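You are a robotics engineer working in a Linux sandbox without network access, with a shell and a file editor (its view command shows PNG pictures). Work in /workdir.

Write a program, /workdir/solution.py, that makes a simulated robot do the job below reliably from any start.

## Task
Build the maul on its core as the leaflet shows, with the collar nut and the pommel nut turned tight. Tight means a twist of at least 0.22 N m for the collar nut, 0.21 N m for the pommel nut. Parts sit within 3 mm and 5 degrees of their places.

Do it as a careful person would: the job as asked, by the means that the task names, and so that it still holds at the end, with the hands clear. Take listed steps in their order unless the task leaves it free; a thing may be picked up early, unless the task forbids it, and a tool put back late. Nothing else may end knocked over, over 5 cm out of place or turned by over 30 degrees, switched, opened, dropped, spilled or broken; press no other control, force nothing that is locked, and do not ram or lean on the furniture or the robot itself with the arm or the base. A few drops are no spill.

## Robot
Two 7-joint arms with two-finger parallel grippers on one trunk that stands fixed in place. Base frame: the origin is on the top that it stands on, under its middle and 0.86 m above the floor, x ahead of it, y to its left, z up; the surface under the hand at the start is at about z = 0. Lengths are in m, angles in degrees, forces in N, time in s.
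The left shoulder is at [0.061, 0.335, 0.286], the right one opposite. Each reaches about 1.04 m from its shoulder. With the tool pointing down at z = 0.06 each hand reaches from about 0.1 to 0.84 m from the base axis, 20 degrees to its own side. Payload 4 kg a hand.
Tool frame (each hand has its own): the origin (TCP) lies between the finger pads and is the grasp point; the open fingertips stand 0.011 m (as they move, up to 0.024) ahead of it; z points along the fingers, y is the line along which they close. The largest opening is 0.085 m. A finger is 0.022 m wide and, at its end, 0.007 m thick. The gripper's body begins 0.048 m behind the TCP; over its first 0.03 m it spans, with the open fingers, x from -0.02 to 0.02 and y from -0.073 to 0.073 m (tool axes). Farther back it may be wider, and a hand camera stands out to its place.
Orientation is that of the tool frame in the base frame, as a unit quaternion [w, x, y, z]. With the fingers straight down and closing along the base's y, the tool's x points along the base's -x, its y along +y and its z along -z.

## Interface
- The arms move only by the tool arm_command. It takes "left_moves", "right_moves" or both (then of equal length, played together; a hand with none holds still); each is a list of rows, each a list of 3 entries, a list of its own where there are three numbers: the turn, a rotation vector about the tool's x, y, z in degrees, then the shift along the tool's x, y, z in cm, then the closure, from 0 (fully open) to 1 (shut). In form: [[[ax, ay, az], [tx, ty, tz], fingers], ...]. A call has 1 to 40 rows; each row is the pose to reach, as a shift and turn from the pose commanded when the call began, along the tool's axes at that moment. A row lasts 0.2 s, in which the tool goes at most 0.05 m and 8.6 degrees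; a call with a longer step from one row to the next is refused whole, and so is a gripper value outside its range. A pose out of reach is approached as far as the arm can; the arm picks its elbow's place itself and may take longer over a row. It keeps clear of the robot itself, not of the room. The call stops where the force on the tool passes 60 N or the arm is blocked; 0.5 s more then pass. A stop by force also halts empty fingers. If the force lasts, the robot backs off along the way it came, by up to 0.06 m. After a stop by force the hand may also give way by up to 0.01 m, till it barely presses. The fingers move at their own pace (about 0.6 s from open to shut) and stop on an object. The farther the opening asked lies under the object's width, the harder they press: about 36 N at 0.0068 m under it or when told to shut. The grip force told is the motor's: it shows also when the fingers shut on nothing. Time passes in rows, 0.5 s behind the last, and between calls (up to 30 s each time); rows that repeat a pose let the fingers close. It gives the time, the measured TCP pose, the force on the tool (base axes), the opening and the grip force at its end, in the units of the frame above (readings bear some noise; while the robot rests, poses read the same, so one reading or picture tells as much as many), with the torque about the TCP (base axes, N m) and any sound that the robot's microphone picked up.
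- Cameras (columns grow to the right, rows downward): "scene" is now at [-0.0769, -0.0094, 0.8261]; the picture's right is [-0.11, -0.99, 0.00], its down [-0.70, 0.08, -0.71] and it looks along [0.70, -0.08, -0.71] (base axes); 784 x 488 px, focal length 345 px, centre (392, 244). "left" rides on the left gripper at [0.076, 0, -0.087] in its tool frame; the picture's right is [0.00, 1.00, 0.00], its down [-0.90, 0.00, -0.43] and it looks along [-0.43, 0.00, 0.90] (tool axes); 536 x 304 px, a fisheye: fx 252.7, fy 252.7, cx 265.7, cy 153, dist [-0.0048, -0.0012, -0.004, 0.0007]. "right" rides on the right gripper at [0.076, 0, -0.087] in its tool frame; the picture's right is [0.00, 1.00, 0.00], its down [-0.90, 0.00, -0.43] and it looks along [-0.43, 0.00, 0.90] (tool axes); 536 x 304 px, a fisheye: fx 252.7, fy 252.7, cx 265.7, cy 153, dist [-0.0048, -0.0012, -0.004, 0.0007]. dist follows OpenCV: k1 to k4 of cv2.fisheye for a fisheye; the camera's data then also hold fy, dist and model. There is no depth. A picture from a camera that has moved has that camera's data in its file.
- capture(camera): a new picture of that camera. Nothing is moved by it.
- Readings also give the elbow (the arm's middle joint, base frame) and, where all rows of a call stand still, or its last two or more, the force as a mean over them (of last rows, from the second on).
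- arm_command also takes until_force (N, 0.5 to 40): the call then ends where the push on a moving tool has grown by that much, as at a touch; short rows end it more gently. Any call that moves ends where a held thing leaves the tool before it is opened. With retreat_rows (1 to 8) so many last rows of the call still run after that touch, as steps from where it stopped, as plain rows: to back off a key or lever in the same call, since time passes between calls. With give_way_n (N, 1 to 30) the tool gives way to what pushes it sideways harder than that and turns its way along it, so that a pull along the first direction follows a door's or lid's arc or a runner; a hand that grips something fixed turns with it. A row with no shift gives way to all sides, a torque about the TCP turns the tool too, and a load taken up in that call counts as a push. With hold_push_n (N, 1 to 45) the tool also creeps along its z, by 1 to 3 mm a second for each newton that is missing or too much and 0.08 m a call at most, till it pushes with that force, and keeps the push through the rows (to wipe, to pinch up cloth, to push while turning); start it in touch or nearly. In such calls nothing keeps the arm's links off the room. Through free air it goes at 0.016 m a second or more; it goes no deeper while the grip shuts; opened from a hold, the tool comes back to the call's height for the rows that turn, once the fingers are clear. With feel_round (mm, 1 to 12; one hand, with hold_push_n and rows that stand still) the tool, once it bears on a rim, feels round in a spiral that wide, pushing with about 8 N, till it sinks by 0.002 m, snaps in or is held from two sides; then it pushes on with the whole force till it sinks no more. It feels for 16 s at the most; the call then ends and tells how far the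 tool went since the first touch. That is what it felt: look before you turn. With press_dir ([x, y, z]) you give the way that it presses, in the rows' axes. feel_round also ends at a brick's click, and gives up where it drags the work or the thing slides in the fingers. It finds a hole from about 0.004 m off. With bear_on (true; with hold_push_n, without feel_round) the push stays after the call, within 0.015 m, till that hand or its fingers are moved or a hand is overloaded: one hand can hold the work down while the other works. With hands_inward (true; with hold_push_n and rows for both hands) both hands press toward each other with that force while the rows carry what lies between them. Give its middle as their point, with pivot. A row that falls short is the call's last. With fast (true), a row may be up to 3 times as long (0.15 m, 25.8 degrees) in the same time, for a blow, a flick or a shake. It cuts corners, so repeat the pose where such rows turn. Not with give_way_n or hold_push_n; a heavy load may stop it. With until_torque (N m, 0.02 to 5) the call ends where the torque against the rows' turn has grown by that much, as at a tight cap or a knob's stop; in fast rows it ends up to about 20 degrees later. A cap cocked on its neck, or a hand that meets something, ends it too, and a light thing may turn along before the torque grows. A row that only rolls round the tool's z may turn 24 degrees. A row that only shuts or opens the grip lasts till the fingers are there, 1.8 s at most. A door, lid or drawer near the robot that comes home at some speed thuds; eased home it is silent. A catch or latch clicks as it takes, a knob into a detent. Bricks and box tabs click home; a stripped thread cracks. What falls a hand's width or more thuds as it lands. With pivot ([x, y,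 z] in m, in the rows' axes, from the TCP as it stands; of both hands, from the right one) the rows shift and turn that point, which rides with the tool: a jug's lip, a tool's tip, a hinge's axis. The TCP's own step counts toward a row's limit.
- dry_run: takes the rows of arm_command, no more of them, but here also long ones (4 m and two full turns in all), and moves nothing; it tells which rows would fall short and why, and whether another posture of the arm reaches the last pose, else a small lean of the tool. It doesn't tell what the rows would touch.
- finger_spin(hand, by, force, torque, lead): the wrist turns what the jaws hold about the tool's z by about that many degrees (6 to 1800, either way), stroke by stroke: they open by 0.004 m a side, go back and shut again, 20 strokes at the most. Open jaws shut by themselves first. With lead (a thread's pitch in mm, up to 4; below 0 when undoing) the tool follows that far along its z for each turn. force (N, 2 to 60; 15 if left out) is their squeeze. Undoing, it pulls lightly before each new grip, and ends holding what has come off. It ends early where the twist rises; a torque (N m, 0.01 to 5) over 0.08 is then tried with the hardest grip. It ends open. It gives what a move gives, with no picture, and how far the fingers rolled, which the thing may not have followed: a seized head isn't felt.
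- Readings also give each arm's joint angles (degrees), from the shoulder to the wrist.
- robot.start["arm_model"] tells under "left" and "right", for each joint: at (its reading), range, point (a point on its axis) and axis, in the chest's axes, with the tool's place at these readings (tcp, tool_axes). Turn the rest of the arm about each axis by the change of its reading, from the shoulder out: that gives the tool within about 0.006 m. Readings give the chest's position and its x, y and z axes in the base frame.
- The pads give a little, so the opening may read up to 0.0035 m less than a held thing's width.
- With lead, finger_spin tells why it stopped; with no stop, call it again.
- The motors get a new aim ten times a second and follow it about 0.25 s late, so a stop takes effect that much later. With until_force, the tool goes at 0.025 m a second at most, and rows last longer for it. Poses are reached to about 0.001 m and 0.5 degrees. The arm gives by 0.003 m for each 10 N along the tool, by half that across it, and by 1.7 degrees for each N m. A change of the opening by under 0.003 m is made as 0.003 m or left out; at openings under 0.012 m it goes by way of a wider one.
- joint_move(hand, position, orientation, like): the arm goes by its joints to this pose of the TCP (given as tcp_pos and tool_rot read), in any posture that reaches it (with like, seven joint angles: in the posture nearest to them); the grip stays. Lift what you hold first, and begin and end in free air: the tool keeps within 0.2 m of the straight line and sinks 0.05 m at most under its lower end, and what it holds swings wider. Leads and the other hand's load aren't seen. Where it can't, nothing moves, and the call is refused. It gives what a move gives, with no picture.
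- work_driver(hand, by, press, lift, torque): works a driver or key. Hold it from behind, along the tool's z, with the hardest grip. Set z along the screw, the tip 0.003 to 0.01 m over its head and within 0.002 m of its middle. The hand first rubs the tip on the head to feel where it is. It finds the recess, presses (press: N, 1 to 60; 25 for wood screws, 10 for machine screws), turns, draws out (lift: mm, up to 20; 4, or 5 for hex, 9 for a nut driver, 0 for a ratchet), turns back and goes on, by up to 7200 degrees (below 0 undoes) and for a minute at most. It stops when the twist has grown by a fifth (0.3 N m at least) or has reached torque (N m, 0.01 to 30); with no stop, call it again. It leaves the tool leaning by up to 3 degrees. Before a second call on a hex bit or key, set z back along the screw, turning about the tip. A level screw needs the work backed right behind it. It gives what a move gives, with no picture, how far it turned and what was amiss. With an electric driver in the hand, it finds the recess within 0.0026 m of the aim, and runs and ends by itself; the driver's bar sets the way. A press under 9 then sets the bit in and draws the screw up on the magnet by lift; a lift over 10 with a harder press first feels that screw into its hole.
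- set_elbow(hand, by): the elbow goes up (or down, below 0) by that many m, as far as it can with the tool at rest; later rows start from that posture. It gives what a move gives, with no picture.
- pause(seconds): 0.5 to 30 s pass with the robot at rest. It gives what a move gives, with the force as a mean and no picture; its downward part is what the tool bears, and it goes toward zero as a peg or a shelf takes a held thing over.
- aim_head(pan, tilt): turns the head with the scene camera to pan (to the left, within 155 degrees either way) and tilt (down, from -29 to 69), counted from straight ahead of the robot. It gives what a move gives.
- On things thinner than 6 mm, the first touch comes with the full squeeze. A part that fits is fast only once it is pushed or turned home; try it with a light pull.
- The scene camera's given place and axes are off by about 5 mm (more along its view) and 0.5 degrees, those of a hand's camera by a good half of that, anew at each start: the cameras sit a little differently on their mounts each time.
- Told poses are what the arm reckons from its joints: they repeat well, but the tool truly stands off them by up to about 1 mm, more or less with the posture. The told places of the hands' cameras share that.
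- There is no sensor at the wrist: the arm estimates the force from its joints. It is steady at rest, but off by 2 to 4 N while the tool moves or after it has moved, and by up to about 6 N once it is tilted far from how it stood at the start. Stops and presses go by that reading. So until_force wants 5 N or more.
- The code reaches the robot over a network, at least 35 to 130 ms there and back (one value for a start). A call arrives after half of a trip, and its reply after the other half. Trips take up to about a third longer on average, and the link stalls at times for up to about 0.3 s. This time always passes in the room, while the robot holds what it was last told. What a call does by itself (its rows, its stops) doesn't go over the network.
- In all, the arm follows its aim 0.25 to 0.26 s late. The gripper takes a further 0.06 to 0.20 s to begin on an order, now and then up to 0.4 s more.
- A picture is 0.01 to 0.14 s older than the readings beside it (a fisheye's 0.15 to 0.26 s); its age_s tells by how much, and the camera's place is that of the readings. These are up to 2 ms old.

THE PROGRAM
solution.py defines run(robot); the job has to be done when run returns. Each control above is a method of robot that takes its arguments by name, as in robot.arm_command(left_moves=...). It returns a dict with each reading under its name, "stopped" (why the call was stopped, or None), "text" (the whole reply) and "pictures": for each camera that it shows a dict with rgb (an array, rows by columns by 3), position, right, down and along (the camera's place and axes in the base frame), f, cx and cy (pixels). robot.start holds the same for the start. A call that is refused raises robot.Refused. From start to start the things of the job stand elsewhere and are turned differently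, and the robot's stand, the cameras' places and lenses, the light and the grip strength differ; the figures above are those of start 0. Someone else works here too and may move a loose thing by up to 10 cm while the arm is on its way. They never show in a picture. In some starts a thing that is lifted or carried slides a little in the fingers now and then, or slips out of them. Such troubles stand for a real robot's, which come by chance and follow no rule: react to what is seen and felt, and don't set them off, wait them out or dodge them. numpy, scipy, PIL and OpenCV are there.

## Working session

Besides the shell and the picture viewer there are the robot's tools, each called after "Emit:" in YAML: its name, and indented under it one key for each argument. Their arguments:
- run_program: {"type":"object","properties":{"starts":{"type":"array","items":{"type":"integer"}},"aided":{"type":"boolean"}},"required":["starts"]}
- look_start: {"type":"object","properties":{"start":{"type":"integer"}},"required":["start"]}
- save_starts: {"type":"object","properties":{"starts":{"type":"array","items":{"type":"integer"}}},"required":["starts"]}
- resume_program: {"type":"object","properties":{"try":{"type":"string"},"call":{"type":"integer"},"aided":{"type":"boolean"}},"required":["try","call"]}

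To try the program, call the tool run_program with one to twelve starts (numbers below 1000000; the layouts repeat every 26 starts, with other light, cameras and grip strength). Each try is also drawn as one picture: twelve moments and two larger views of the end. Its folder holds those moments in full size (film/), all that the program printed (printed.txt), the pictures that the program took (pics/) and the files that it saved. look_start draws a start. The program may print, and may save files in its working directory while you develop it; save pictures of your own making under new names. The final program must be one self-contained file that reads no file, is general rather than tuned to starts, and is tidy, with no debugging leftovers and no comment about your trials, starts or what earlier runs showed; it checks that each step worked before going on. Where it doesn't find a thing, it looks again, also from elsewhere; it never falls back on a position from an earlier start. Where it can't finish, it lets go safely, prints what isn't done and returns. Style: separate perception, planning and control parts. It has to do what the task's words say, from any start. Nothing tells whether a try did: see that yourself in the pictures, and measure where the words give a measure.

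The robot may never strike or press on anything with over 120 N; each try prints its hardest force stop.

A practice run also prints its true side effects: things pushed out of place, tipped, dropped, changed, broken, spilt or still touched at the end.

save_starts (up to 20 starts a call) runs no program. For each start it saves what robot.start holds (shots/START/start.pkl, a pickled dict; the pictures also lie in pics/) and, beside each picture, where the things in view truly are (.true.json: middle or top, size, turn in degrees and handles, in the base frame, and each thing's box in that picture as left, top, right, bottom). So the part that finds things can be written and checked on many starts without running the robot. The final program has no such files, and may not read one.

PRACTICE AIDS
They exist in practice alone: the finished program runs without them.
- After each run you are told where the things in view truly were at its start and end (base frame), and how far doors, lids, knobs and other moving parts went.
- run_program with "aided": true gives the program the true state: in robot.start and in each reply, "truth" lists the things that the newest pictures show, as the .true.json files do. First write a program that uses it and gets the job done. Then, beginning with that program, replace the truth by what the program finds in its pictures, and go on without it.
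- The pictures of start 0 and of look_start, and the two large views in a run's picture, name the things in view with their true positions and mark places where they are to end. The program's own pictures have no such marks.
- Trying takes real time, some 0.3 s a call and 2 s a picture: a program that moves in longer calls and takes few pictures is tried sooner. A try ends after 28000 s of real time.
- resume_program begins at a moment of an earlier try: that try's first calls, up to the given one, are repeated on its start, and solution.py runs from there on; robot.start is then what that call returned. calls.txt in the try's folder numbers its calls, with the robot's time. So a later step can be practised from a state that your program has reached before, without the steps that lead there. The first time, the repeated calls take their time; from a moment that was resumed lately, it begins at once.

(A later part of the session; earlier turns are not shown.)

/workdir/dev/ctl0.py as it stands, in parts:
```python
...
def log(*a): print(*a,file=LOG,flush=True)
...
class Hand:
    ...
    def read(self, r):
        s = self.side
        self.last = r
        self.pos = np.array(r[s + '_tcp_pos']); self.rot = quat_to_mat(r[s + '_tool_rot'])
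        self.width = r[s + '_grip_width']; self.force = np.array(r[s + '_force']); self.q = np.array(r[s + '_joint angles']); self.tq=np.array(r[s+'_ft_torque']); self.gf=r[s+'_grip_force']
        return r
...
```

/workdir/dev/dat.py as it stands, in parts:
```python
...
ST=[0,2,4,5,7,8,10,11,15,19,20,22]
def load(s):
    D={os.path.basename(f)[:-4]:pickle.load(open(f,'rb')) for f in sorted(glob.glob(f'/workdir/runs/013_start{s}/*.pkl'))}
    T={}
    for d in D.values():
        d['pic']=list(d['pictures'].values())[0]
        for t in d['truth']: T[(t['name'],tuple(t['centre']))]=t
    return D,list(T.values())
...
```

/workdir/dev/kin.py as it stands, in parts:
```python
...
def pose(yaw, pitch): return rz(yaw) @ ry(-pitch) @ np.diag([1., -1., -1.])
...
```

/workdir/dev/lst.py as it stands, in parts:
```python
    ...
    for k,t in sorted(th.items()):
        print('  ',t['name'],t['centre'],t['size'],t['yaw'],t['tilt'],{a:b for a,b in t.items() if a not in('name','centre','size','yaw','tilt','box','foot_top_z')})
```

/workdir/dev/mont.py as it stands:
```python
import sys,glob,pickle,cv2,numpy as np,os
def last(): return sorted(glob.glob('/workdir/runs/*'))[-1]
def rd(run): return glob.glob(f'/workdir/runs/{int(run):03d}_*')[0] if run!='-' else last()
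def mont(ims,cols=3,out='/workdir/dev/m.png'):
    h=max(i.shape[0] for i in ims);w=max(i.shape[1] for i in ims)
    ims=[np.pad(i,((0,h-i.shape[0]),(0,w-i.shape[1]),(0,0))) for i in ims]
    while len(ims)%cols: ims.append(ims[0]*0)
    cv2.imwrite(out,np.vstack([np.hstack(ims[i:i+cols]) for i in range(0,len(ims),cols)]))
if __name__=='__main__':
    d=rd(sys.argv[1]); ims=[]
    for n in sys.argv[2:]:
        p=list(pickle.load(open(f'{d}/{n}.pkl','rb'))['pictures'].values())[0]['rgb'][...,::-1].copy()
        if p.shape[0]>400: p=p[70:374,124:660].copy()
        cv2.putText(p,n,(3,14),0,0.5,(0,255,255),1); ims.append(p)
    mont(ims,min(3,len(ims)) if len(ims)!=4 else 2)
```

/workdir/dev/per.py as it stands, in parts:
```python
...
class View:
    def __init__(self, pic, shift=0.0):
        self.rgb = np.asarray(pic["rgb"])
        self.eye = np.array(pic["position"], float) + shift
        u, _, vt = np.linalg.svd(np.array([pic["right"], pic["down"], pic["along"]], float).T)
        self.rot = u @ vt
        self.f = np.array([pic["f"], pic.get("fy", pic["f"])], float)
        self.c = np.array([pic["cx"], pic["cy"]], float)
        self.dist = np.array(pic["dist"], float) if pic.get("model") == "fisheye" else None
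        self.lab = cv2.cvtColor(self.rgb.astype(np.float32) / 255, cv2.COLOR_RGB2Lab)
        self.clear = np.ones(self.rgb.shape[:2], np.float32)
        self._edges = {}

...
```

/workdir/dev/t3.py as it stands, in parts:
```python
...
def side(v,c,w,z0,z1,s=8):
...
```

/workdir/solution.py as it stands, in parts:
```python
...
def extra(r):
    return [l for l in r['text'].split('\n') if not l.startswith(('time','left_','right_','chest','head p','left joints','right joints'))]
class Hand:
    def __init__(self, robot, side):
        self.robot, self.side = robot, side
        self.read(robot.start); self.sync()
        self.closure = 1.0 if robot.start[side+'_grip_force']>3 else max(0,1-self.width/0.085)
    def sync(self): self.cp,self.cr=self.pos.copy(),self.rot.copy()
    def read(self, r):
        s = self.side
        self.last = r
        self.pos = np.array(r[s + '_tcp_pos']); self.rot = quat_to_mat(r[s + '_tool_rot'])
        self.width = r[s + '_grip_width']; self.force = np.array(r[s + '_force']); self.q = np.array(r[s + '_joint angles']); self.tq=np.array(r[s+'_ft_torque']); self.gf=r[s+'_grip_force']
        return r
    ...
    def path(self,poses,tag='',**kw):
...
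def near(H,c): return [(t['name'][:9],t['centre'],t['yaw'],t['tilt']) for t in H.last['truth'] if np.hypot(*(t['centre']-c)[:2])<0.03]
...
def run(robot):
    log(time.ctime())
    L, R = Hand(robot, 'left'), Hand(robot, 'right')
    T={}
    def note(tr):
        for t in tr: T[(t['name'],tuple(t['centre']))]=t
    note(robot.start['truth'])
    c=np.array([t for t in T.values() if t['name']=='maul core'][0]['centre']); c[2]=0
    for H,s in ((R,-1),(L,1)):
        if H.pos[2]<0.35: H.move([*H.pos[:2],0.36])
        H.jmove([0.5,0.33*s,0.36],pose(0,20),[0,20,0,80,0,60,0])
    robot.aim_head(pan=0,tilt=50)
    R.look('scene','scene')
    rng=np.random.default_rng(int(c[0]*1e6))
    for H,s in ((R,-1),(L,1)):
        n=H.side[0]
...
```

```bash
cd /workdir/src && cat > a_head.py <<'E'
"""Builds the maul on its core: head, collar nut, grip rings, pommel washer and pommel nut.

Perception fits outlines of the known parts to the pictures of the hand cameras. Planning picks
viewpoints, grasps and routes that are in reach and clear of everything seen. Control moves the
hands. The job joins the three and checks every step. Units are m, degrees and N, in the base frame.
"""
import itertools
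import math
from dataclasses import dataclass
from typing import NamedTuple

import cv2
import numpy as np
from scipy import ndimage
from scipy.optimize import linear_sum_assignment
from scipy.spatial.transform import Rotation

# ======================================================================================
# Geometry
# ======================================================================================

MM = 0.001
UP = np.array([0.0, 0.0, 1.0])


def unit(vector):
    vector = np.asarray(vector, float)
    return vector / np.maximum(np.linalg.norm(vector, axis=-1, keepdims=True), 1e-12)


def at_height(point, z):
    return np.array([point[0], point[1], z])


def level_distance(a, b):
    return math.hypot(a[0] - b[0], a[1] - b[1])


def about_up(angle):
    return Rotation.from_euler("z", angle, degrees=True).as_matrix()


def leaning(axis):
    """The shortest turn that takes UP to this unit vector."""
    cross = np.array([[0, 0, axis[0]], [0, 0, axis[1]], [-axis[0], -axis[1], 0]])
    return np.eye(3) + cross + cross @ cross / max(1 + axis[2], 1e-12)


def tool_axes(heading, pitch):
    """Fingers that lean by pitch from straight down toward heading, the camera on their upper side."""
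    return Rotation.from_euler("ZY", [heading, -pitch], degrees=True).as_matrix() @ np.diag([1.0, -1.0, -1.0])


def circle(radius, z=0.0):
    angle = np.linspace(0, 2 * np.pi, 60, endpoint=False)
    return np.column_stack([radius * np.cos(angle), radius * np.sin(angle), np.full(60, z)])


class Pose(NamedTuple):
    place: np.ndarray
    axes: np.ndarray

    @staticmethod
    def placing(local, point, axes):
        """The pose with these axes whose point local lies at point."""
        return Pose(point - axes @ local, axes)

    def to_base(self, points):
        return self.place + np.asarray(points) @ self.axes.T

    def to_local(self, points):
        return (points - self.place) @ self.axes

    def shifted(self, shift):
        return Pose(self.place + shift, self.axes)

    def turn_to(self, other):
        return Rotation.from_matrix(self.axes.T @ other.axes).as_rotvec(degrees=True)

    def steps_to(self, other, shift=0.04, turn=8.0):
        """Even steps along the straight way to another pose, none longer than shift and turn."""
        way, twist = other.place - self.place, self.turn_to(other)
        count = max(1, math.ceil(np.linalg.norm(way) / shift), math.ceil(np.linalg.norm(twist) / turn))
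        return [Pose(self.place + way * t, self.axes @ Rotation.from_rotvec(twist * t, degrees=True).as_matrix())
                for t in np.arange(1, count + 1) / count]


# ======================================================================================
# The kit and the gripper
# ======================================================================================

class Kind:
    """A turned part.

    profile holds its circles as (radius, height) in mm from the foot up, and bore the radius of the
    hole in its top. colours holds (mean, spread) of the top's chroma relative to the bench.
    """

    def __init__(self, name, profile, bore=0.0, colours=(), domed=False):
        self.name, self.colours = name, colours
        profile = np.array(profile, float) * MM
        self.radius, self.height = profile.max(0)
        self.width = 2 * self.radius
        self.wall = profile[profile[:, 0] == self.radius, 1].max()
        self.skin = np.vstack([circle(r, z - self.height / 2) for r, z in profile])
        self.rims = [circle(r, self.height / 2) for r in (profile[-1, 0], bore * MM) if r and not domed]


def ring(name, width, height, bore, colours):
    r = width / 2
    return Kind(name, [(r - 0.4, 0), (r, 0.4), (r, height - 0.4), (r - 0.4, height)], bore, colours)


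BRASS = [((0.07, 0.48, -0.15), (0.045, 0.11, 0.3)),
         ((-0.04, 0.45, 0.42), (0.06, 0.12, 0.1)),
         ((-0.18, 0.0, 0.55), (0.06, 0.3, 0.12))]
RAWHIDE = ring("rawhide ring", 56.3, 26, 6.2, [((-0.01, 0.06, 0.03), (0.04, 0.07, 0.15))])
HEAD_WASHER = ring("head washer", 52, 6, 6.2, BRASS)
COLLAR_NUT = Kind("collar nut", [(19, 0), (19, 12), (14.3, 24)], 6, BRASS)
YELLOW = ring("yellow grip ring", 28.2, 12, 5.2, [((-0.03, 0.38, 0.1), (0.035, 0.12, 0.18))])
RED = ring("red grip ring", 30.4, 12, 5.2, [((0.5, -0.35, -1.1), (0.22, 0.1, 0.35))])
BLUE = ring("blue grip ring", 33, 12, 5.2, [((-0.27, -0.38, 0.1), (0.04, 0.05, 0.2))])
GREEN = ring("green grip ring", 34.7, 12, 5.2, [((-0.37, -0.14, -0.68), (0.08, 0.07, 0.22))])
PINK = ring("pink grip ring", 36.3, 12, 5.2, [((0.14, -0.39, -0.1), (0.06, 0.05, 0.18))])
POMMEL_WASHER = ring("pommel washer", 30, 6, 5.2, BRASS)
POMMEL_NUT = Kind("pommel nut", [(14.2, 0)] + [(14.2 * math.cos(a), 15 + 9 * math.sin(a))
                                               for a in np.linspace(0, 1.53, 12)], colours=BRASS, domed=True)
CORE_BASE = ring("core base", 58, 10, 0, BRASS)

HEAD = [RAWHIDE, RAWHIDE, RAWHIDE, HEAD_WASHER]
GRIP = [YELLOW, RED, BLUE, GREEN, PINK, GREEN, BLUE, RED, YELLOW]
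LEAFLET_ORDER = HEAD + [COLLAR_NUT] + GRIP + [POMMEL_WASHER, POMMEL_NUT]

ROD_RADIUS = 0.005
ROD_TIP = 0.244
ROD_STEP = 0.108  # the rod is thicker below this height
BOARD_TOP = 0.008
SHEET_LENGTH, SHEET_LEAN = 0.31, math.radians(30)


@dataclass(eq=False)
class Body:
    """A part of some kind, by its middle and its axis."""
    kind: Kind
    place: np.ndarray
    axis: np.ndarray

    @staticmethod
    def standing(kind, point, z):
        return Body(kind, at_height(point, z + kind.height / 2), UP)

    @property
    def foot(self):
        return self.place - self.axis * self.kind.height / 2

    def to_base(self, pose):
        return Body(self.kind, pose.to_base(self.place), pose.axes @ self.axis)

    def to_local(self, pose):
        return Body(self.kind, pose.to_local(self.place), self.axis @ pose.axes)

    def distance(self, points):
        along = (points - self.place) @ self.axis
        across = np.linalg.norm(points - self.place - along[..., None] * self.axis, axis=-1)
        outside = np.stack([across - self.kind.radius, abs(along) - self.kind.height / 2])
        return np.linalg.norm(np.maximum(outside, 0), axis=0) + np.minimum(outside.max(0), 0)


class Core:
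    """The upright core with the parts that sit on it."""

    def __init__(self):
        self.place = None
        self.stack = [CORE_BASE]

    @property
    def top(self):
        return sum(kind.height for kind in self.stack)

    @property
    def missing(self):
        return LEAFLET_ORDER[len(self.stack) - 1:]

    def at(self, z):
        return at_height(self.place, z)

    def bodies(self, place):
        """The stacked parts and, last, the free length of the rod, for a core at this place."""
        r, length = ROD_RADIUS / MM, max(ROD_TIP - self.top, 2 * MM) / MM
        kinds = self.stack + [Kind("rod", [(r, 0), (r, length - 0.8), (r - 0.6, length)])]
        feet = np.cumsum([0] + [kind.height for kind in self.stack])
        return [Body.standing(kind, place, z) for kind, z in zip(kinds, feet)]


WIDE = 0.085
PAD_HALF = 0.011
PAD_THICKNESS = 0.0075
PAD_EDGES = MM * np.array([[(-10.7, 42.5, -22), (-10.7, 42.5, 6)], [(-7, 42.5, 10.3), (7, 42.5, 10.3)],
                           [(11, 43.5, 7.1), (11, 49, 7.1)], [(11, 49.7, 6), (11, 49.7, -22)],
                           [(11, 44.5, -27), (11, 49, -27)]])  # of an open finger, as its camera sees them


def fingertip(opening):
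    """How far the fingertips stand ahead of the TCP."""
    return float(np.interp(opening, [0.01, 0.03, 0.04, 0.056, 0.066, WIDE],
                           [0.025, 0.0241, 0.0233, 0.0202, 0.0181, 0.0115]))


class Balls(NamedTuple):
    """A shape made of balls."""
    centres: np.ndarray
    radii: np.ndarray

    def to_base(self, pose):
        return Balls(pose.to_base(self.centres), self.radii)

    def distance(self, points):
        return (np.linalg.norm(points[..., None, :] - self.centres, axis=-1) - self.radii).min(-1)


def hand_shape(opening, fingers_only=False):
    """Fingers, body, camera and wrist in the tool frame."""
    y, z = opening / 2, fingertip(opening)
    half = [(x, y + 0.0037, z - back, 0.0037) for x in (-0.008, 0, 0.008) for back in (0.003, 0.011, 0.019, 0.027)]
    half += [(0, y + 0.009, z - 0.02, 0.008), (0, y + 0.014, z - 0.046, 0.018)]
    if not fingers_only:
        half += [(0, 0.04 + opening / 8, -0.055, 0.022), (0, 0.015, -0.068, 0.02), (-0.04, 0.015, -0.092, 0.021),
                 (0.082, 0.01, -0.098, 0.022), (0.082, 0.03, -0.098, 0.022), (0, 0, -0.115, 0.04)]
        half += [(0, 0, -back, 0.048) for back in (0.16, 0.2, 0.24, 0.28, 0.32)]
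    balls = np.vstack([half, np.array(half) * [1, -1, 1, 1]])
    return Balls(balls[:, :3], balls[:, 3])


E
cat > b_perception.py <<'E'
# ======================================================================================
# Perception
# ======================================================================================

CELL = 0.0015
BENCH = np.stack(np.meshgrid(np.arange(0.33, 0.96, CELL), np.arange(-0.62, 0.58, CELL), indexing="ij"), -1)
COARSE_TO_FINE = (3, 3, 2, 2, 1, 1, 1, 0, 0, 0, 0, 0)
CHANCE = 0.25  # the share of an outline that clutter alone may match
FIXED = 1e-6


def sample(image, pixels):
    pixels = np.asarray(pixels, np.float32)
    found = cv2.remap(image, pixels.reshape(-1, pixels.shape[-2], 2), None, cv2.INTER_LINEAR)
    return found.reshape(pixels.shape[:-1] + image.shape[2:])


def chroma(rgb):
    """Red over green, green over blue and green itself, as logarithms."""
    red, green, blue = np.moveaxis(np.log(np.asarray(rgb, float) + 4), -1, 0)
    return np.stack([red - green, green - blue, green], -1)


def edge_field(rgb, clear):
    """Edges as vectors at twice their normal's angle: about 1 long on any distinct edge, 0 off it."""
    lab = cv2.cvtColor(rgb.astype(np.float32) / 255, cv2.COLOR_RGB2Lab)
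    lab = cv2.GaussianBlur(lab * np.float32([1, 1.5, 1.5]), (0, 0), 0.8)
    field = (((cv2.Scharr(lab, -1, 1, 0) + 1j * cv2.Scharr(lab, -1, 0, 1)) / 32) ** 2).sum(-1)
    field *= clear / (cv2.dilate(abs(field), np.ones((3, 3))) + 9 * np.median(abs(field[clear > 0])) + 1e-6)
    return np.dstack([field.real, field.imag])


class View:
    """A picture of a fisheye hand camera, with the camera's pose."""

    def __init__(self, picture, shift=0.0):
        self.rgb = np.asarray(picture["rgb"])
        axes = Rotation.from_matrix(np.column_stack([picture[k] for k in ("right", "down", "along")]))
        self.pose = Pose(np.array(picture["position"], float) + shift, axes.as_matrix())
        self.focal = np.array([picture["f"], picture["fy"]])
        self.centre = np.array([picture["cx"], picture["cy"]])
        self.bend = np.r_[1, picture["dist"]][::-1]
        self.clear = np.ones(self.rgb.shape[:2], np.float32)
        self._edges = {}
        self._bench = None

    @property
    def eye(self):
        return self.pose.place

    def project(self, points):
        local = self.pose.to_local(points)
        across = np.maximum(np.hypot(local[..., 0], local[..., 1]), 1e-12)
        angle = np.arctan2(across, local[..., 2])
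        scale = angle * np.polyval(self.bend, angle ** 2) / across
        return local[..., :2] * scale[..., None] * self.focal + self.centre

    def moved(self, pose):
        """The same picture as if taken from another pose."""
        view = object.__new__(View)
        view.__dict__.update(self.__dict__, pose=pose)
        return view

    def hide(self, points):
        """Leaves out of all matching what the hull of these points covers."""
        cv2.fillConvexPoly(self.clear, cv2.convexHull(np.int32(np.round(self.project(points)))), 0)
        self._edges.clear()

    def hide_balls(self, balls):
        for centre, radius in zip(*balls):
            if unit(self.pose.to_local(centre))[2] > 0.3:
                self.hide(centre + circle(radius) @ leaning(unit(self.eye - centre)).T)

    def shows(self, point, radius=0.015):
        return sample(self.clear, self.project(point + circle(radius))).min() > 0.99

    def edges(self, blur):
        if blur not in self._edges:
            self._edges[blur] = (cv2.GaussianBlur(self.edges(0), (0, 0), blur) * math.hypot(1, blur) if blur
                                 else edge_field(self.rgb, self.clear))
        return self._edges[blur]

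    def from_above(self, z):
        """The picture laid out over the bench at height z, and where that is valid."""
        pixels = self.project(np.dstack([BENCH, np.full(BENCH.shape[:2], z)]))
        return sample(self.rgb, pixels), sample(self.clear, pixels) > 0.99

    def colour(self, rgb):
        """Chroma relative to the wooden bench, which takes out exposure and colour cast."""
        if self._bench is None:
            plan, valid = self.from_above(0.0)
            shades = chroma(plan[valid & (abs(BENCH - [0.66, 0]) < [0.21, 0.53]).all(-1)])
            self._bench = np.median(shades[shades[:, 2] >= np.percentile(shades[:, 2], 60)], 0)
        return chroma(rgb) - self._bench


def along_loop(loop, eye):
    """Points and tangents along a closed line, about three pixels apart."""
    loop = np.vstack([loop, loop[:1]])
    run = np.r_[0, np.cumsum(np.linalg.norm(np.diff(unit(loop - eye), axis=0), axis=1))]
    at = np.interp(np.linspace(0, run[-1], int(run[-1] / 0.012) + 4, endpoint=False), run, np.arange(len(run)))
    step = np.diff(loop, axis=0)[at.astype(int)]
    return loop[at.astype(int)] + step * (at % 1)[:, None], unit(step)


def outline(body, eye):
    """Points and tangents of the edges that a body shows: its silhouette, top rim and bore."""
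    kind, frame = body.kind, Pose(body.place, leaning(body.axis))
    eye = frame.to_local(eye)
    seen = (eye - kind.skin) @ leaning(unit(eye))
    hull = cv2.convexHull(np.float32(1000 * seen[:, :2] / seen[:, 2:]), returnPoints=False).ravel()
    points, tangents = along_loop(kind.skin[hull], eye)
    if kind.rims and unit(eye - UP * kind.height / 2)[2] > 0.2:
        on_top = eye + (points - eye) * (kind.height / 2 - eye[2]) / (points[:, 2:] - eye[2])
        apart = np.hypot(on_top[:, 0], on_top[:, 1]) > kind.rims[0][0, 0] + 0.01 * np.linalg.norm(eye)
        curves = [(points[apart], tangents[apart])] + [along_loop(rim, eye) for rim in kind.rims]
        points, tangents = (np.vstack(part) for part in zip(*curves))
    return frame.to_base(points), tangents @ frame.axes.T


def match(edges, views, place, axis, changes, blur):
    """How many outline points lie on picture edges after each small change, and how many are in sight.

    A change is a shift along x, y, z and a turn about x and y.
    """
    matched, in_sight = 0.0, 0.0
    for view in views:
        points, tangents = edges(place, axis, view.eye)
        ways = ([tangents] + [np.broadcast_to(way, points.shape) for way in np.eye(3)]
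                + [np.cross(way, points - place) for way in np.eye(3)[:2]])
        pixels = view.project(points)
        slopes = (view.project(points + 1e-5 * np.array(ways)) - pixels) / 1e-5
        twice = 2 * np.arctan2(slopes[0, :, 0], -slopes[0, :, 1])
        found = sample(view.edges(blur), pixels + np.tensordot(changes, slopes[1:], 1))
        matched = matched + found.reshape(len(changes), -1) @ np.column_stack([np.cos(twice), np.sin(twice)]).ravel()
        in_sight += sample(view.clear, pixels).sum()
    return matched, in_sight


class Fit(NamedTuple):
    place: np.ndarray
    axis: np.ndarray
    share: float  # of the outline that lies on picture edges
    evidence: float  # outline points matched beyond chance


def fit(edges, views, place, axis, shift, tilt, blurs=COARSE_TO_FINE):
    """Lays an outline onto the pictures' edges by a narrowing search round a guess.

    edges(place, axis, eye) gives the outline; shift and tilt tell how uncertain the guess is.
    """
    def changed(change):
        return place + change[:3], Rotation.from_rotvec([change[3], change[4], 0]).apply(axis)

    random = np.random.default_rng(0)
    spread = np.r_[np.broadcast_to(shift, 3), np.radians([tilt, tilt])]
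    mean, cloud = np.zeros(5), np.eye(5)
    for blur in blurs:
        steps = random.standard_normal((150, 5)) @ np.linalg.cholesky(cloud).T
        steps = np.vstack([steps, -steps])
        matched, _ = match(edges, views, *changed(mean * spread), steps * spread, blur)
        best = steps[np.argsort(0.5 * ((mean + steps) ** 2).sum(1) - matched)[:24]]
        mean, cloud = mean + best.mean(0), 0.15 * cloud + 0.85 * best.T @ best / len(best)
    found = changed(mean * spread)
    matched, in_sight = match(edges, views, *found, np.zeros((1, 5)), 0)
    return Fit(*found, matched[0] / max(in_sight, 15), matched[0] - CHANCE * in_sight)


def fit_body(body, views, shift, tilt=FIXED, blurs=COARSE_TO_FINE):
    return fit(lambda place, axis, eye: outline(Body(body.kind, place, axis), eye),
               views, body.place, body.axis, shift, tilt, blurs)


def fit_upright(bodies, views, shift):
    """Fits upright bodies as one; the fit's place is how far they are off."""
    def edges(offset, _, eye):
        curves = [outline(Body(body.kind, body.place + offset, UP), eye) for body in bodies]
        return [np.vstack(part) for part in zip(*curves)]

    return fit(edges, views, np.zeros(3), UP, shift, FIXED)


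def mount_error(views):
    """How far a camera sits off its told place, from views in the tool frame of its open fingers."""
    ends = np.vstack([PAD_EDGES, PAD_EDGES * [1, -1, 1]])
    points = np.linspace(ends[:, 0], ends[:, 1], 10).reshape(-1, 3)
    tangents = np.tile(unit(ends[:, 1] - ends[:, 0]), (10, 1))
    found = fit(lambda place, *_: (place + points, tangents), views, np.zeros(3), UP, 0.004, FIXED,
                (5, 5) + COARSE_TO_FINE)
    return -found.place


def round_spots(views, z, radii):
    """Places at height z where a circle of one of these radii shows, the clearest first."""
    row, column = np.mgrid[-24:25, -24:25]
    kernels = []
    for radius in [0.0056, *radii]:
        band = np.exp(-0.5 * (np.hypot(row, column) - radius / CELL) ** 2)
        kernels.append(band * np.exp(2j * np.arctan2(row, column)) / band.sum())
    peaks = []
    for view in views:
        plan, valid = view.from_above(z)
        field = edge_field(plan, valid & (np.linalg.norm(BENCH - view.eye[:2], axis=-1) < 0.9 * (view.eye[2] - z)))
        bore, *rims = [cv2.filter2D(field[..., 0], -1, k.real) + cv2.filter2D(field[..., 1], -1, k.imag)
                       for k in kernels]
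        roundness = np.max(rims, 0) + 0.5 * np.maximum(bore, 0)
        peak = (roundness == ndimage.maximum_filter(roundness, 15)) & (roundness > 0.28)
        peaks += zip(roundness[peak], BENCH[peak])
    spots = []
    for _, spot in sorted(peaks, key=lambda peak: -peak[0]):
        if all(level_distance(spot, other) > 0.01 for other in spots):
            spots.append(at_height(spot, z))
    return spots


def colour_misfit(body, views):
    """By how many spreads the colour of the body's top is off its kind's."""
    points = body.place + circle(0.01, body.kind.height / 2) @ leaning(body.axis).T
    shades = [np.median(view.colour(sample(view.rgb, view.project(points))), 0) for view in views]
    return np.mean([min(6, *(np.linalg.norm((shade - mean) / spread) for mean, spread in body.kind.colours))
                    for shade in shades])


class Sighting:
    """Something loose near a spot: how it lies, and how well it fits, if taken for each kind."""

    def __init__(self, spot, kinds, views):
        self.bodies, self.merits, fits = {}, {}, {}
        for kind in dict.fromkeys(kinds):
            guess = Body.standing(kind, spot, BOARD_TOP - 0.0015)
            if views and colour_misfit(guess, views) < 5.5:
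                found = fit_body(guess, views, 0.003, 12)
                if found.share > CHANCE:
                    fits[kind], self.bodies[kind] = found, Body(kind, found.place, found.axis)
        for kind, found in fits.items():
            best = max(fits.values(), key=lambda other: other.evidence)
            self.merits[kind] = (best.share * found.evidence / best.evidence
                                 - 0.02 * colour_misfit(self.bodies[kind], views) ** 2)
        self.merit = max(self.merits.values(), default=0.0)

    @property
    def body(self):
        return self.bodies[max(self.merits, key=self.merits.get)]


def find_loose(views, kinds, is_free):
    """Sightings of parts of these kinds, at the spots that is_free allows."""
    spots = filter(is_free, round_spots(views, 0.02, (0.014, 0.016, 0.018, 0.025, 0.027, 0.029)))
    sightings = [Sighting(spot, kinds, [v for v in views if unit(v.eye - spot)[2] > 0.7 and v.shows(spot)])
                 for spot in spots]
    kept = []
    for new in sorted(sightings, key=lambda sighting: -sighting.merit):
        if new.merit > CHANCE and all(old.body.distance(new.body.place) > 0.008 for old in kept):
            kept.append(new)
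    return kept


def likeliest(kind, sightings, missing):
    """The clearest sighting that goes to this kind when all missing parts are shared out, or None."""
    merits = np.array([[max(s.merits.get(k, 0), 0) for s in sightings] for k in missing])
    pairs = [(merits[row, column], column) for row, column in zip(*linear_sum_assignment(-merits))
             if missing[row] is kind and merits[row, column] > max(0.2, 0.7 * sightings[column].merit)]
    return sightings[max(pairs)[1]] if pairs else None


def landmarks(core, place):
    """What tells the core from afar: its uppermost wide disc and its rod."""
    *stacked, rod = core.bodies(place)
    return [[body for body in stacked if body.kind.radius > 0.025][-1], rod]


def find_core(views, core):
    """Where the core stands, or None."""
    disc = landmarks(core, np.zeros(3))[0]
    spots = round_spots(views, disc.place[2] + disc.kind.height / 2, (disc.kind.radius,))
    fits = [(fit_upright(landmarks(core, spot), views, (0.003, 0.003, 0.001)), spot) for spot in spots]
    fits = [(found.evidence, spot + found.place) for found, spot in fits if found.share > CHANCE + 0.05]
    return max(fits, key=lambda pair: pair[0])[1] if fits else None


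class Leaflet(NamedTuple):
    """The sheet that leans toward the robot: x points ahead from the middle of its foot, y along it."""
    foot: Pose
    half_width: float

    def covers(self, point):
        x, y, _ = self.foot.to_local(point)
        return x < 0 and abs(y) < self.half_width - x

    def distance(self, points):
        local, slope = self.foot.to_local(points), np.array([-math.sin(SHEET_LEAN), 0, math.cos(SHEET_LEAN)])
        nearest = np.clip(local @ slope, 0, SHEET_LENGTH)[..., None] * slope
        nearest[..., 1] = np.clip(local[..., 1], -self.half_width, self.half_width)
        return np.linalg.norm(local - nearest, axis=-1)


def find_leaflet(views):
    """The leaflet, from the straight far border of its grey paper, or None."""
    paper = np.zeros(BENCH.shape[:2], bool)
    for view in views:
        plan, valid = view.from_above(0.0)
        grey = (abs(view.colour(cv2.medianBlur(plan, 7)) - [-0.14, -0.25, -0.15]) < [0.07, 0.1, 0.5]).all(-1)
        paper |= ndimage.binary_opening(grey & valid, np.ones((9, 31)))
    points = BENCH[paper & (abs(BENCH) < [0.6, 0.48]).all(-1)]
    if len(points) < 1000:
        return None
    borders = []
    for axes in map(about_up, range(-35, 36)):
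        local = points @ axes[:2, :2]
        far = np.percentile(local[:, 0], 99.5)
        borders.append((local[local[:, 0] > far - 0.012, 1], far, axes))
    along, far, axes = max(borders, key=lambda border: len(border[0]))
    middle, half = (along.max() + along.min()) / 2, (along.max() - along.min()) / 2
    return Leaflet(Pose(axes @ [far, middle, 0], axes), max(half, 0.42 - half))


E
cd ../dev && cat > off.py <<'E'
import sys,types,pickle,glob,os,time
from mont import mont
for f in sorted(glob.glob('/workdir/src/[abc]_*.py')): exec(compile(open(f).read(),f,'exec'))
np.set_printoptions(suppress=True,linewidth=200,precision=2,legacy='1.25')
from dat import ST,load,draw
def in_tool(v,t): return v.moved(Pose(t.to_local(v.eye),t.axes.T@v.pose.axes))
def views(s):
    D,T=load(s); V={}
    for h in 'rl':
        off=mount_error([in_tool(View(D[h+n]['pic']),Pose(*D[h+n]['tool'])) for n in ('s0','s1','s2')])
        for n,d in D.items():
            if n[0]==h:
                t=Pose(*d['tool']); V[n]=v=View(d['pic'],t.axes@off); v.tool=t; v.hide_balls(hand_shape(WIDE,True).to_base(t))
    return V,T
E
cat > t15.py <<'E'
from off import *
ims=[]
for s in ST:
    V,T=views(s); t0=time.time()
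    sv={h:[v for n,v in V.items() if n[:2]==h+'s'] for h in 'rl'}
    lf=find_leaflet(sv['r']+sv['l']); tc=np.array([t for t in T if 'core' in t['name']][0]['centre'])
    print('==',s,'leaflet',lf.foot.to_local(tc)[:2],round(math.degrees(math.atan2(lf.foot.axes[1,0],lf.foot.axes[0,0]))),round(lf.half_width,3),end=' ')
    core=Core()
    for h in 'rl':
        c=find_core(sv[h],core); print(h,c is not None and (c-tc)[:2]*1e3,end=' ')
    print()
    for h in 'rl':
        S=find_loose(sv[h],LEAFLET_ORDER,lambda p:not lf.covers(p) and level_distance(p,tc)>0.035)
        miss=list(LEAFLET_ORDER); mm=1
        for k in LEAFLET_ORDER:
            if (k in GRIP)!=(h=='l'): continue
            x=likeliest(k,S,miss); miss.remove(k)
            if x is None: print('  MISSING',k.name); continue
            S.remove(x); b=x.bodies[k]; t=min(T,key=lambda t:level_distance(t['centre'],b.place)); d=level_distance(t['centre'],b.place)
            alt=max([(m,a.name) for a,m in x.merits.items() if a is not k],default=(0,'')); mm=min(mm,x.merits[k])
            if (t['name']!=k.name if d<0.007 else k is not POMMEL_NUT) or x.merits[k]-alt[0]<0.06: print('  ',k.name,round(x.merits[k],2),t['name'],round(d,3),round(alt[0],2),alt[1])
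        print('  ',h,'min',round(mm,2),'ghosts',[(x.body.kind.name,round(x.merit,2)) for x in S if min(level_distance(t['centre'],x.body.place) for t in T)>0.01],round(time.time()-t0))
E
time python3 t15.py
```

```text
== 0 leaflet [ 0.04 -0.38] 27 0.292 r [1.18 0.8 ] l [2.09 0.07] 
   r min 0.48 ghosts [] 5
   l min 0.5 ghosts [] 6
== 2 leaflet [0.02 0.  ] 0 0.354 r [0.42 0.91] l [ 0.84 -0.57] 
  MISSING head washer
  MISSING pommel washer
  MISSING pommel nut
   r min 0.47 ghosts [] 4
  MISSING yellow grip ring
  MISSING pink grip ring
  MISSING yellow grip ring
   l min 0.46 ghosts [] 6
== 4 leaflet [0.04 0.38] -32 0.26 r [ 0.37 -0.54] l [-0.47 -1.14] 
   pommel nut 0.32 collar nut 0.079 0.26 collar nut
   r min 0.32 ghosts [] 5
   yellow grip ring 0.74 yellow grip ring 0.001 0.72 pommel washer
   l min 0.53 ghosts [('pommel nut', 0.56)] 7
== 5 leaflet [0.   0.03] 0 0.375 r [1.   0.64] l [ 1.29 -0.71] 
  MISSING head washer
  MISSING collar nut
  MISSING pommel washer
   r min 0.47 ghosts [] 4
  MISSING green grip ring
  MISSING blue grip ring
   l min 0.45 ghosts [('pommel nut', 0.41)] 6
== 7 leaflet [0.   0.22] -2 0.299 r [1.74 0.82] l [ 1.26 -1.24] 
  MISSING head washer
  MISSING collar nut
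  MISSING pommel nut
   r min 0.61 ghosts [] 5
   yellow grip ring 0.69 yellow grip ring 0.002 0.64 pommel washer
  MISSING pink grip ring
   yellow grip ring 0.69 yellow grip ring 0.002 0.64 pommel washer
   l min 0.41 ghosts [] 6
== 8 leaflet [ 0.04 -0.42] 30 0.277 r [0.48 0.75] l [-0.81 -0.56] 
   r min 0.51 ghosts [] 5
   l min 0.42 ghosts [] 6
== 10 leaflet [0.03 0.04] 0 0.304 r [0.76 0.97] l [-0.8   1.22] 
  MISSING rawhide ring
  MISSING head washer
  MISSING collar nut
   r min 0.36 ghosts [] 4
  MISSING pink grip ring
  MISSING red grip ring
   l min 0.5 ghosts [('pommel washer', 0.26)] 6
== 11 leaflet [-0.01  0.02] -1 0.341 r [1.83 1.01] l [-0.67  0.01] 
  MISSING collar nut
  MISSING pommel washer
  MISSING pommel nut
   r min 0.64 ghosts [] 4
  MISSING pink grip ring
  MISSING blue grip ring
  MISSING red grip ring
  MISSING yellow grip ring
   l min 0.36 ghosts [] 5
== 15 leaflet [ 0.06 -0.03] -1 0.312 r [-1.08  2.01] l [1.55 0.35] 
  MISSING head washer
  MISSING pommel washer
  MISSING pommel nut
   r min 0.53 ghosts [] 4
  MISSING red grip ring
  MISSING red grip ring
   l min 0.4 ghosts [] 6
== 19 leaflet [-0.03 -0.03] -1 0.29 r [ 0.66 -0.01] l [-0.98  0.01] 
   r min 0.45 ghosts [] 4
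  MISSING pink grip ring
  MISSING blue grip ring
   l min 0.49 ghosts [] 6
== 20 leaflet [0.01 0.02] 0 0.368 r [1.07 0.7 ] l [ 0.02 -0.34] 
  MISSING collar nut
   r min 0.58 ghosts [] 4
  MISSING green grip ring
   l min 0.6 ghosts [('pommel nut', 0.58)] 7
== 22 leaflet [0.02 0.01] -1 0.359 r [1.34 0.73] l [1.74 0.76] 
  MISSING rawhide ring
  MISSING pommel nut
   r min 0.52 ghosts [('red grip ring', 0.5)] 4
  MISSING pink grip ring
  MISSING green grip ring
   l min 0.64 ghosts [] 6
real	1m16.477s
user	1m15.992s
sys	0m0.881s
```

```bash
cd /workdir/dev && cat > t16.py <<'E'
from off import *
ims=[]
for s in ST:
    V,T=views(s); tc=np.array([t for t in T if 'core' in t['name']][0]['centre'])
    o=[]
    for n in ('rs1','ls1'):
        v=V[n]; c=v.colour(cv2.medianBlur(v.rgb,7))[255:290,200:330].reshape(-1,3); c=c[c[:,1]<-0.1]; o.append(np.median(c,0))
    print(s,*o)
    if s in (2,19):
        for n in ('rs0','rs1','ls0'):
            v=V[n]; plan,valid=v.from_above(0.)
            g=(abs(v.colour(cv2.medianBlur(plan, 7)) - [-0.14, -0.25, -0.15]) < [0.07, 0.1, 0.5]).all(-1)&valid
            plan=plan[...,::-1].copy(); plan[g,1]=255; plan[~valid,0]=100; ims.append(cv2.resize(plan[::-1,::-1],None,fx=.5,fy=.5))
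mont(ims,3)
E
time python3 t16.py
```

```text
0 [-0.13 -0.22 -0.01] [-0.13 -0.22 -0.06]
2 [-0.15 -0.28  0.02] [-0.15 -0.28  0.  ]
4 [-0.14 -0.26 -0.06] [-0.13 -0.24 -0.01]
5 [-0.13 -0.23 -0.01] [-0.12 -0.22 -0.05]
7 [-0.12 -0.21  0.03] [-0.11 -0.21 -0.12]
8 [-0.14 -0.24 -0.01] [-0.13 -0.24 -0.09]
10 [-0.12 -0.22 -0.04] [-0.12 -0.23 -0.07]
11 [-0.13 -0.24 -0.03] [-0.13 -0.24 -0.11]
15 [-0.12 -0.23 -0.06] [-0.12 -0.23 -0.11]
19 [-0.13 -0.24 -0.05] [-0.13 -0.23 -0.07]
20 [-0.13 -0.23 -0.03] [-0.13 -0.23 -0.06]
22 [-0.13 -0.22 -0.02] [-0.12 -0.21 -0.03]
real	0m4.997s
user	0m4.500s
sys	0m0.423s
```

View /workdir/dev/m.png

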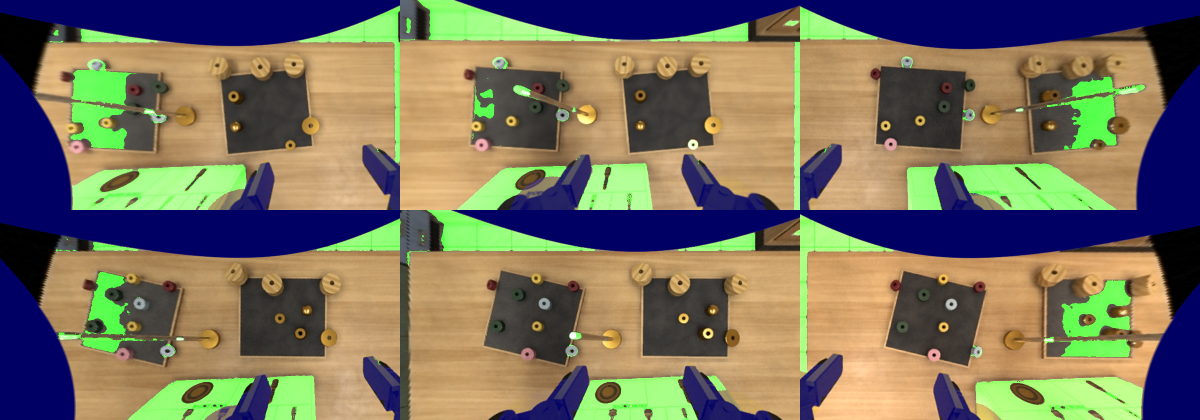

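```bash
cd /workdir/dev && cat > rep.py <<'E'
def rep(f,*pairs):
    f='/workdir/src/'+[x for x in __import__('os').listdir('/workdir/src') if x.startswith(f)][0]; s=open(f).read()
    for a,b in zip(pairs[::2],pairs[1::2]):
        assert s.count(a)==1,(s.count(a),a)
        s=s.replace(a,b)
    open(f,'w').write(s)
E
python3 - <<'E'
from rep import rep
rep('b','''- [-0.14, -0.25, -0.15]) < [0.07, 0.1, 0.5]).all(-1)''','''- [-0.13, -0.24, 0.0]) < [0.07, 0.1, 0.35]).all(-1)''',
'''    points = BENCH[paper & (abs(BENCH) < [0.6, 0.48]).all(-1)]
''','''    paper &= (abs(BENCH) < [0.62, 0.48]).all(-1)
    points = BENCH[ndimage.binary_propagation(paper & (BENCH[..., 0] < 0.38), mask=paper)]
''')
E
time python3 t15.py
```

```text
== 0 leaflet [ 0.17 -0.02] -3 0.236 r [1.18 0.8 ] l [2.09 0.07] 
   r min 0.48 ghosts [] 5
   l min 0.5 ghosts [] 6
== 2 leaflet [ 0.15 -0.04] 2 0.233 r [0.42 0.91] l [ 0.84 -0.57] 
   r min 0.47 ghosts [] 4
   yellow grip ring 0.76 yellow grip ring 0.003 0.7 pommel washer
   l min 0.46 ghosts [('pommel washer', 0.36)] 6
== 4 leaflet [ 0.17 -0.05] 6 0.232 r [ 0.37 -0.54] l [-0.47 -1.14] 
   pommel nut 0.32 collar nut 0.079 0.26 collar nut
   r min 0.32 ghosts [] 4
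   yellow grip ring 0.74 yellow grip ring 0.001 0.72 pommel washer
   l min 0.53 ghosts [('pommel nut', 0.56)] 6
== 5 leaflet [0.15 0.03] -1 0.229 r [1.   0.64] l [ 1.29 -0.71] 
   r min 0.47 ghosts [] 4
   l min 0.45 ghosts [('pommel nut', 0.41)] 6
== 7 leaflet [0.18 0.03] -2 0.236 r [1.74 0.82] l [ 1.26 -1.24] 
   pommel nut 0.37 collar nut 0.058 0.33 collar nut
   r min 0.37 ghosts [] 5
   yellow grip ring 0.69 yellow grip ring 0.002 0.64 pommel washer
   yellow grip ring 0.69 yellow grip ring 0.002 0.64 pommel washer
   l min 0.41 ghosts [('collar nut', 0.36)] 6
== 8 leaflet [ 0.19 -0.04] 1 0.238 r [0.48 0.75] l [-0.81 -0.56] 
   r min 0.51 ghosts [] 5
   l min 0.42 ghosts [] 6
== 10 leaflet [0.2  0.11] -5 0.225 r [0.76 0.97] l [-0.8   1.22] 
   collar nut 0.6 collar nut 0.002 0.54 pommel washer
   r min 0.36 ghosts [] 5
   l min 0.5 ghosts [('pommel washer', 0.26)] 7
== 11 leaflet [ 0.15 -0.06] 0 0.232 r [1.83 1.01] l [-0.67  0.01] 
   r min 0.54 ghosts [] 4
   l min 0.36 ghosts [('pommel nut', 0.5)] 6
== 15 leaflet [0.18 0.07] 2 0.232 r [-1.08  2.01] l [1.55 0.35] 
   r min 0.53 ghosts [] 4
   l min 0.4 ghosts [] 6
== 19 leaflet [0.12 0.09] 3 0.228 r [ 0.66 -0.01] l [-0.98  0.01] 
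   r min 0.45 ghosts [] 5
   l min 0.49 ghosts [] 6
== 20 leaflet [0.13 0.06] -4 0.238 r [1.07 0.7 ] l [ 0.02 -0.34] 
   r min 0.58 ghosts [] 4
   l min 0.6 ghosts [('pommel nut', 0.58)] 6
== 22 leaflet [0.15 0.05] 1 0.235 r [1.34 0.73] l [1.74 0.76] 
   r min 0.52 ghosts [('red grip ring', 0.5)] 4
   l min 0.59 ghosts [('pommel nut', 0.54)] 6
real	1m17.175s
user	1m16.747s
sys	0m0.879s
```

```bash
cd /workdir/src && python3 - <<'E'
import sys; sys.path.insert(0,'../dev')
from rep import rep
rep('b','max(half, 0.42 - half)','max(half, SHEET_WIDTH - half)')
rep('a','SHEET_LENGTH, SHEET_LEAN = 0.31, math.radians(30)','SHEET_WIDTH, SHEET_LENGTH, SHEET_LEAN = 0.46, 0.31, math.radians(30)',
'''POMMEL_NUT = Kind("pommel nut", [(14.2, 0)] + [(14.2 * math.cos(a), 15 + 9 * math.sin(a))
                                               for a in np.linspace(0, 1.53, 12)], colours=BRASS, domed=True)
''','''DOME = [(14.2 * math.cos(angle), 15 + 9 * math.sin(angle)) for angle in np.linspace(0, 1.53, 12)]
POMMEL_NUT = Kind("pommel nut", [(14.2, 0)] + DOME, colours=[((0.12, 0.55, -0.65), (0.06, 0.15, 0.35))], domed=True)
''')
E
cat > c_planning.py <<'E'
# ======================================================================================
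# Planning
# ======================================================================================

LEFT, RIGHT = 1, -1
WRIST_BEHIND = 0.31
REACH = 0.705  # from the shoulder to the wrist
POSTURES = {"above": [0, 20, 0, 80, 0, 60, 0], "beside": [-35, 45, -25, 100, 100, -75, -40]}


def shoulder(side):
    return np.array([0.061, 0.335 * side, 0.286])


def wrist_offset(side, pose):
    return pose.to_base([0, 0, -WRIST_BEHIND]) - shoulder(side)


def in_reach(side, pose):
    return 0.3 < np.linalg.norm(wrist_offset(side, pose)) <= REACH


def pulled_in(side, pose):
    """The pose, shifted level toward the shoulder as far as the reach demands."""
    offset = wrist_offset(side, pose)
    excess = math.hypot(*offset[:2]) - math.sqrt(REACH ** 2 - offset[2] ** 2)
    return pose.shifted(-max(excess, 0) * unit(at_height(offset, 0)))


def heading_to(side, point):
    x, y, _ = point - shoulder(side)
    return math.degrees(math.atan2(y, x))


def rest_pose(side, posture):
    if posture == "above":
        return Pose(np.array([0.5, 0.35 * side, 0.36]), tool_axes(0, 20))
    return Pose(np.array([0.6, 0.3 * side, 0.32]), tool_axes(-78 * side, 80))


def side_pose(side, point, ahead, pitch=90):
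    """A hand that comes from its own side, with point that far ahead of the TCP."""
    return Pose.placing([0, 0, ahead], point, tool_axes(-85 * side, pitch))


def clearance(shape, poses, obstacles):
    """The least gap between a hand at these poses and the obstacles; the fingers may be near the bench."""
    centres = np.array([pose.to_base(shape.centres) for pose in poses])
    gaps = [np.where(shape.radii > 0.015, centres[..., 2] - BOARD_TOP, 1.0)]
    return (np.min(gaps + [thing.distance(centres) for thing in obstacles], 0) - shape.radii).min()


def plan_route(side, start, goal, shape, obstacles):
    """Steps to the goal: straight if that is clear, else over or round what is in the way."""
    ways = [[start, goal]]
    for z, aside in itertools.product((0.12, 0.31), (0, 0.12)):
        out, back = (pulled_in(side, pose.shifted([0, aside * side, max(z - pose.place[2], 0)]))
                     for pose in (start, goal))
        ways += [[start, out, goal], [start, back, goal], [start, out, back, goal]]
    enough = min(0.018, clearance(shape, [start, goal], obstacles)) - 0.002

    def steps(way, shift):
        return [step for a, b in zip(way, way[1:]) for step in a.steps_to(b, shift)]

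    def worth(way):
        fine = steps(way, 0.015)
        return min(clearance(shape, fine, obstacles), enough), -len(fine)

    return steps(max(ways, key=worth), 0.04)


def plan_survey(side, round_number):
    """High viewpoints over a hand's half of the bench, other ones in each round."""
    dx, dy = [(0, 0), (0.03, -0.08), (-0.05, 0.08)][round_number % 3]
    return [pulled_in(side, Pose(np.array([x + dx, (y + dy) * side - 0.03, 0.3]), tool_axes(0, 25)))
            for x, y in ((0.56, 0.35), (0.67, 0.22), (0.55, 0.1))]


def plan_close_views(side, point, obstacles):
    """Two low viewpoints that see a point on the bench from directions far apart."""
    found = []
    for turn, pitch, back, across in itertools.product((0, -35, 35), (25, 40), (0.025, 0.07, 0.11),
                                                       (-0.1, -0.05, 0, 0.05, 0.1)):
        heading = heading_to(side, point) + turn
        eye = at_height(point, 0.195) + about_up(heading) @ [-back, across, 0]
        pose = Pose.placing([0.076, 0, -0.087], eye, tool_axes(heading, pitch))
        off_middle = math.degrees(math.atan2(back, 0.18)) - (pitch - 25)
        if 5 < off_middle < 23 and in_reach(side, pose) and clearance(hand_shape(WIDE), [pose], obstacles) > 0.015:
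            found.append((eye, pose, abs(turn) / 1500 + (pitch - 25) / 1500 + back / 5))
    pairs = [(min(level_distance(a[0], b[0]), 0.2) - a[2] - b[2], a[1], b[1])
             for a, b in itertools.combinations(found, 2)]
    return list(max(pairs, key=lambda pair: pair[0])[1:]) if pairs else []


def support_height(part, points):
    """The height of what lies under points near a part; a tilted part leans on a board's edge."""
    tilt = math.acos(min(part.axis[2], 1))
    if tilt < math.radians(9):
        return np.full(len(points), BOARD_TOP if part.foot[2] > 0.003 else 0.0)
    edge = (BOARD_TOP - part.kind.radius * math.sin(tilt)) / math.tan(tilt)
    return np.where((part.foot - points) @ unit(at_height(part.axis, 0)) > edge - 0.002, BOARD_TOP, 0.0)


def upright_pose(held, foot, heading):
    """The hand's pose in which the part that it holds stands upright on foot."""
    axes = tool_axes(heading, math.degrees(math.atan2(held.axis[0], -held.axis[2])))
    return Pose.placing(held.foot, foot, leaning(axes @ held.axis).T @ axes)


def mounting_heading(side, held, core):
    """The heading, as near to facing the other hand as the reach allows, to put a part on the rod."""
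    return next((-side * heading for heading in range(70, 25, -5)
                 if in_reach(side, upright_pose(held, core.at(ROD_TIP + 0.015), -side * heading))), None)


class Grasp(NamedTuple):
    pose: Pose
    opening: float


def plan_grasp(side, part, core, obstacles, shunned=()):
    """A grasp across the part's wall, from which it can go onto the rod, or None."""
    kind, options = part.kind, []
    opening = kind.width + 0.014
    shape = hand_shape(opening)
    corners = np.array([(x, sign * (width / 2 + out), fingertip(width)) for x in (-PAD_HALF, PAD_HALF)
                        for sign in (-1, 1) for out in (0, PAD_THICKNESS) for width in (opening, kind.width)])
    for turn, pitch in itertools.product(range(-100, 101, 10), range(10, 51, 5)):
        heading = turn - 20 * side
        pad_end = [-0.006 * min(pitch / 25, 1), 0, fingertip(kind.width)]
        pose = Pose.placing(pad_end, part.foot, leaning(part.axis) @ tool_axes(heading, pitch))
        tips = pose.to_base(corners)
        raised = max((support_height(part, tips) - tips[:, 2]).max() / part.axis[2] + min(kind.wall / 8, 0.002), 0)
        pose = pose.shifted(part.axis * raised)
        poses = [pose.shifted(part.axis * out) for out in (0, 0.015, 0.03, kind.height + 0.025)]
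        if not all(in_reach(side, p) for p in poses) or mounting_heading(side, part.to_local(pose), core) is None:
            continue
        gap, overlap = clearance(shape, poses, obstacles), kind.wall - raised
        if gap > 0 and overlap > 0.001:
            cost = (abs(pitch - 13) / 20 + abs(heading - heading_to(side, part.place)) / 150
                    + 300 * max(0.007 - gap, 0) + 0.012 / overlap
                    + sum(np.linalg.norm(pose.turn_to(other)) < 25 for other in shunned))
            options.append((cost, Grasp(pose, opening)))
    return min(options, key=lambda option: option[0])[1] if options else None


def orbit(pose, centre, angle):
    """The pose, turned about the upright line through centre."""
    return Pose(centre + about_up(angle) @ (pose.place - centre), about_up(angle) @ pose.axes)


def plan_sweep(side, pose, centre, shape, obstacles):
    """How far a hand can orbit from this pose: (clockwise as a negative angle, anticlockwise)."""
    def free(angle):
        turned = orbit(pose, centre, angle)
        return abs(angle) <= 70 and in_reach(side, turned) and clearance(shape, [turned], obstacles) > 0.012

    return [max(itertools.takewhile(free, itertools.count(step, step)), key=abs, default=0) for step in (-2, 2)]


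E
cat > d_control.py <<'E'
# ======================================================================================
# Control
# ======================================================================================

class Setback(Exception):
    """A step didn't work."""


class Link:
    """The robot, with its newest readings."""

    def __init__(self, robot):
        self.robot, self.readings = robot, dict(robot.start)

    def call(self, control, **arguments):
        try:
            reply = getattr(self.robot, control)(**arguments)
        except self.robot.Refused as refusal:
            raise Setback(f"{control} was refused: {refusal}") from refusal
        self.readings.update(reply)
        return reply


class Hand:
    """An arm with its gripper and camera."""

    def __init__(self, link, side):
        self.link, self.side = link, side
        self.name = "left" if side == LEFT else "right"
        self.aim, self.opening = self.pose, WIDE  # as last commanded
        self.posture = None
        self.held = None  # the part between the fingers, in the tool frame
        self.mount_error = np.zeros(3)

    def reading(self, what):
        return np.array(self.link.readings[f"{self.name}_{what}"], float)

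    @property
    def pose(self):
        return Pose(self.reading("tcp_pos"), Rotation.from_quat(np.roll(self.reading("tool_rot"), -1)).as_matrix())

    @property
    def width(self):
        return float(self.reading("grip_width"))

    def shape(self, fingers_only=False):
        """The hand and what it holds, in the tool frame."""
        centres, radii = hand_shape(self.width, fingers_only)
        if self.held:
            radius = max(self.held.kind.height / 2, 0.005)
            rim = self.held.place + circle(self.held.kind.radius - radius)[::5] @ leaning(-self.held.axis).T
            centres, radii = np.vstack([centres, rim]), np.r_[radii, [radius] * len(rim)]
        return Balls(centres, radii)

    def follow(self, steps, loaded=False, **stops):
        """Goes through the poses and tells whether one of the stops ended the move.

        Rows count from the measured pose, which takes out the arm's error. A hand that is loaded
        is bent away from its aim, so its rows count from that aim.
        """
        closure = float(np.clip(1 - self.opening / WIDE, 0, 1))
        origin = self.aim if loaded else self.pose
        for first in range(0, len(steps), 40):
            chunk = steps[first:first + 40]
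            rows = [[origin.turn_to(step).tolist(), (100 * origin.to_local(step.place)).tolist(), closure]
                    for step in chunk]
            stopped = self.link.call("arm_command", **{f"{self.name}_moves": rows}, **stops)["stopped"]
            origin = self.aim = self.pose if stopped else chunk[-1]
            if self.held and self.width < 0.75 * self.held.kind.width:
                name, self.held = self.held.kind.name, None
                raise Setback(f"the {name} slipped out of the fingers")
            if stopped and not stops:
                raise Setback(f"the {self.name} hand was stopped: {stopped}")
            if stopped:
                return True
        return False

    def move(self, pose, step=0.04, loaded=False):
        self.follow((self.aim if loaded else self.pose).steps_to(pose, step), loaded)

    def settle(self, pose):
        """Goes to a pose and takes out what error remains."""
        self.move(pose)
        if np.linalg.norm(self.pose.place - pose.place) > 0.0006:
            self.move(pose)

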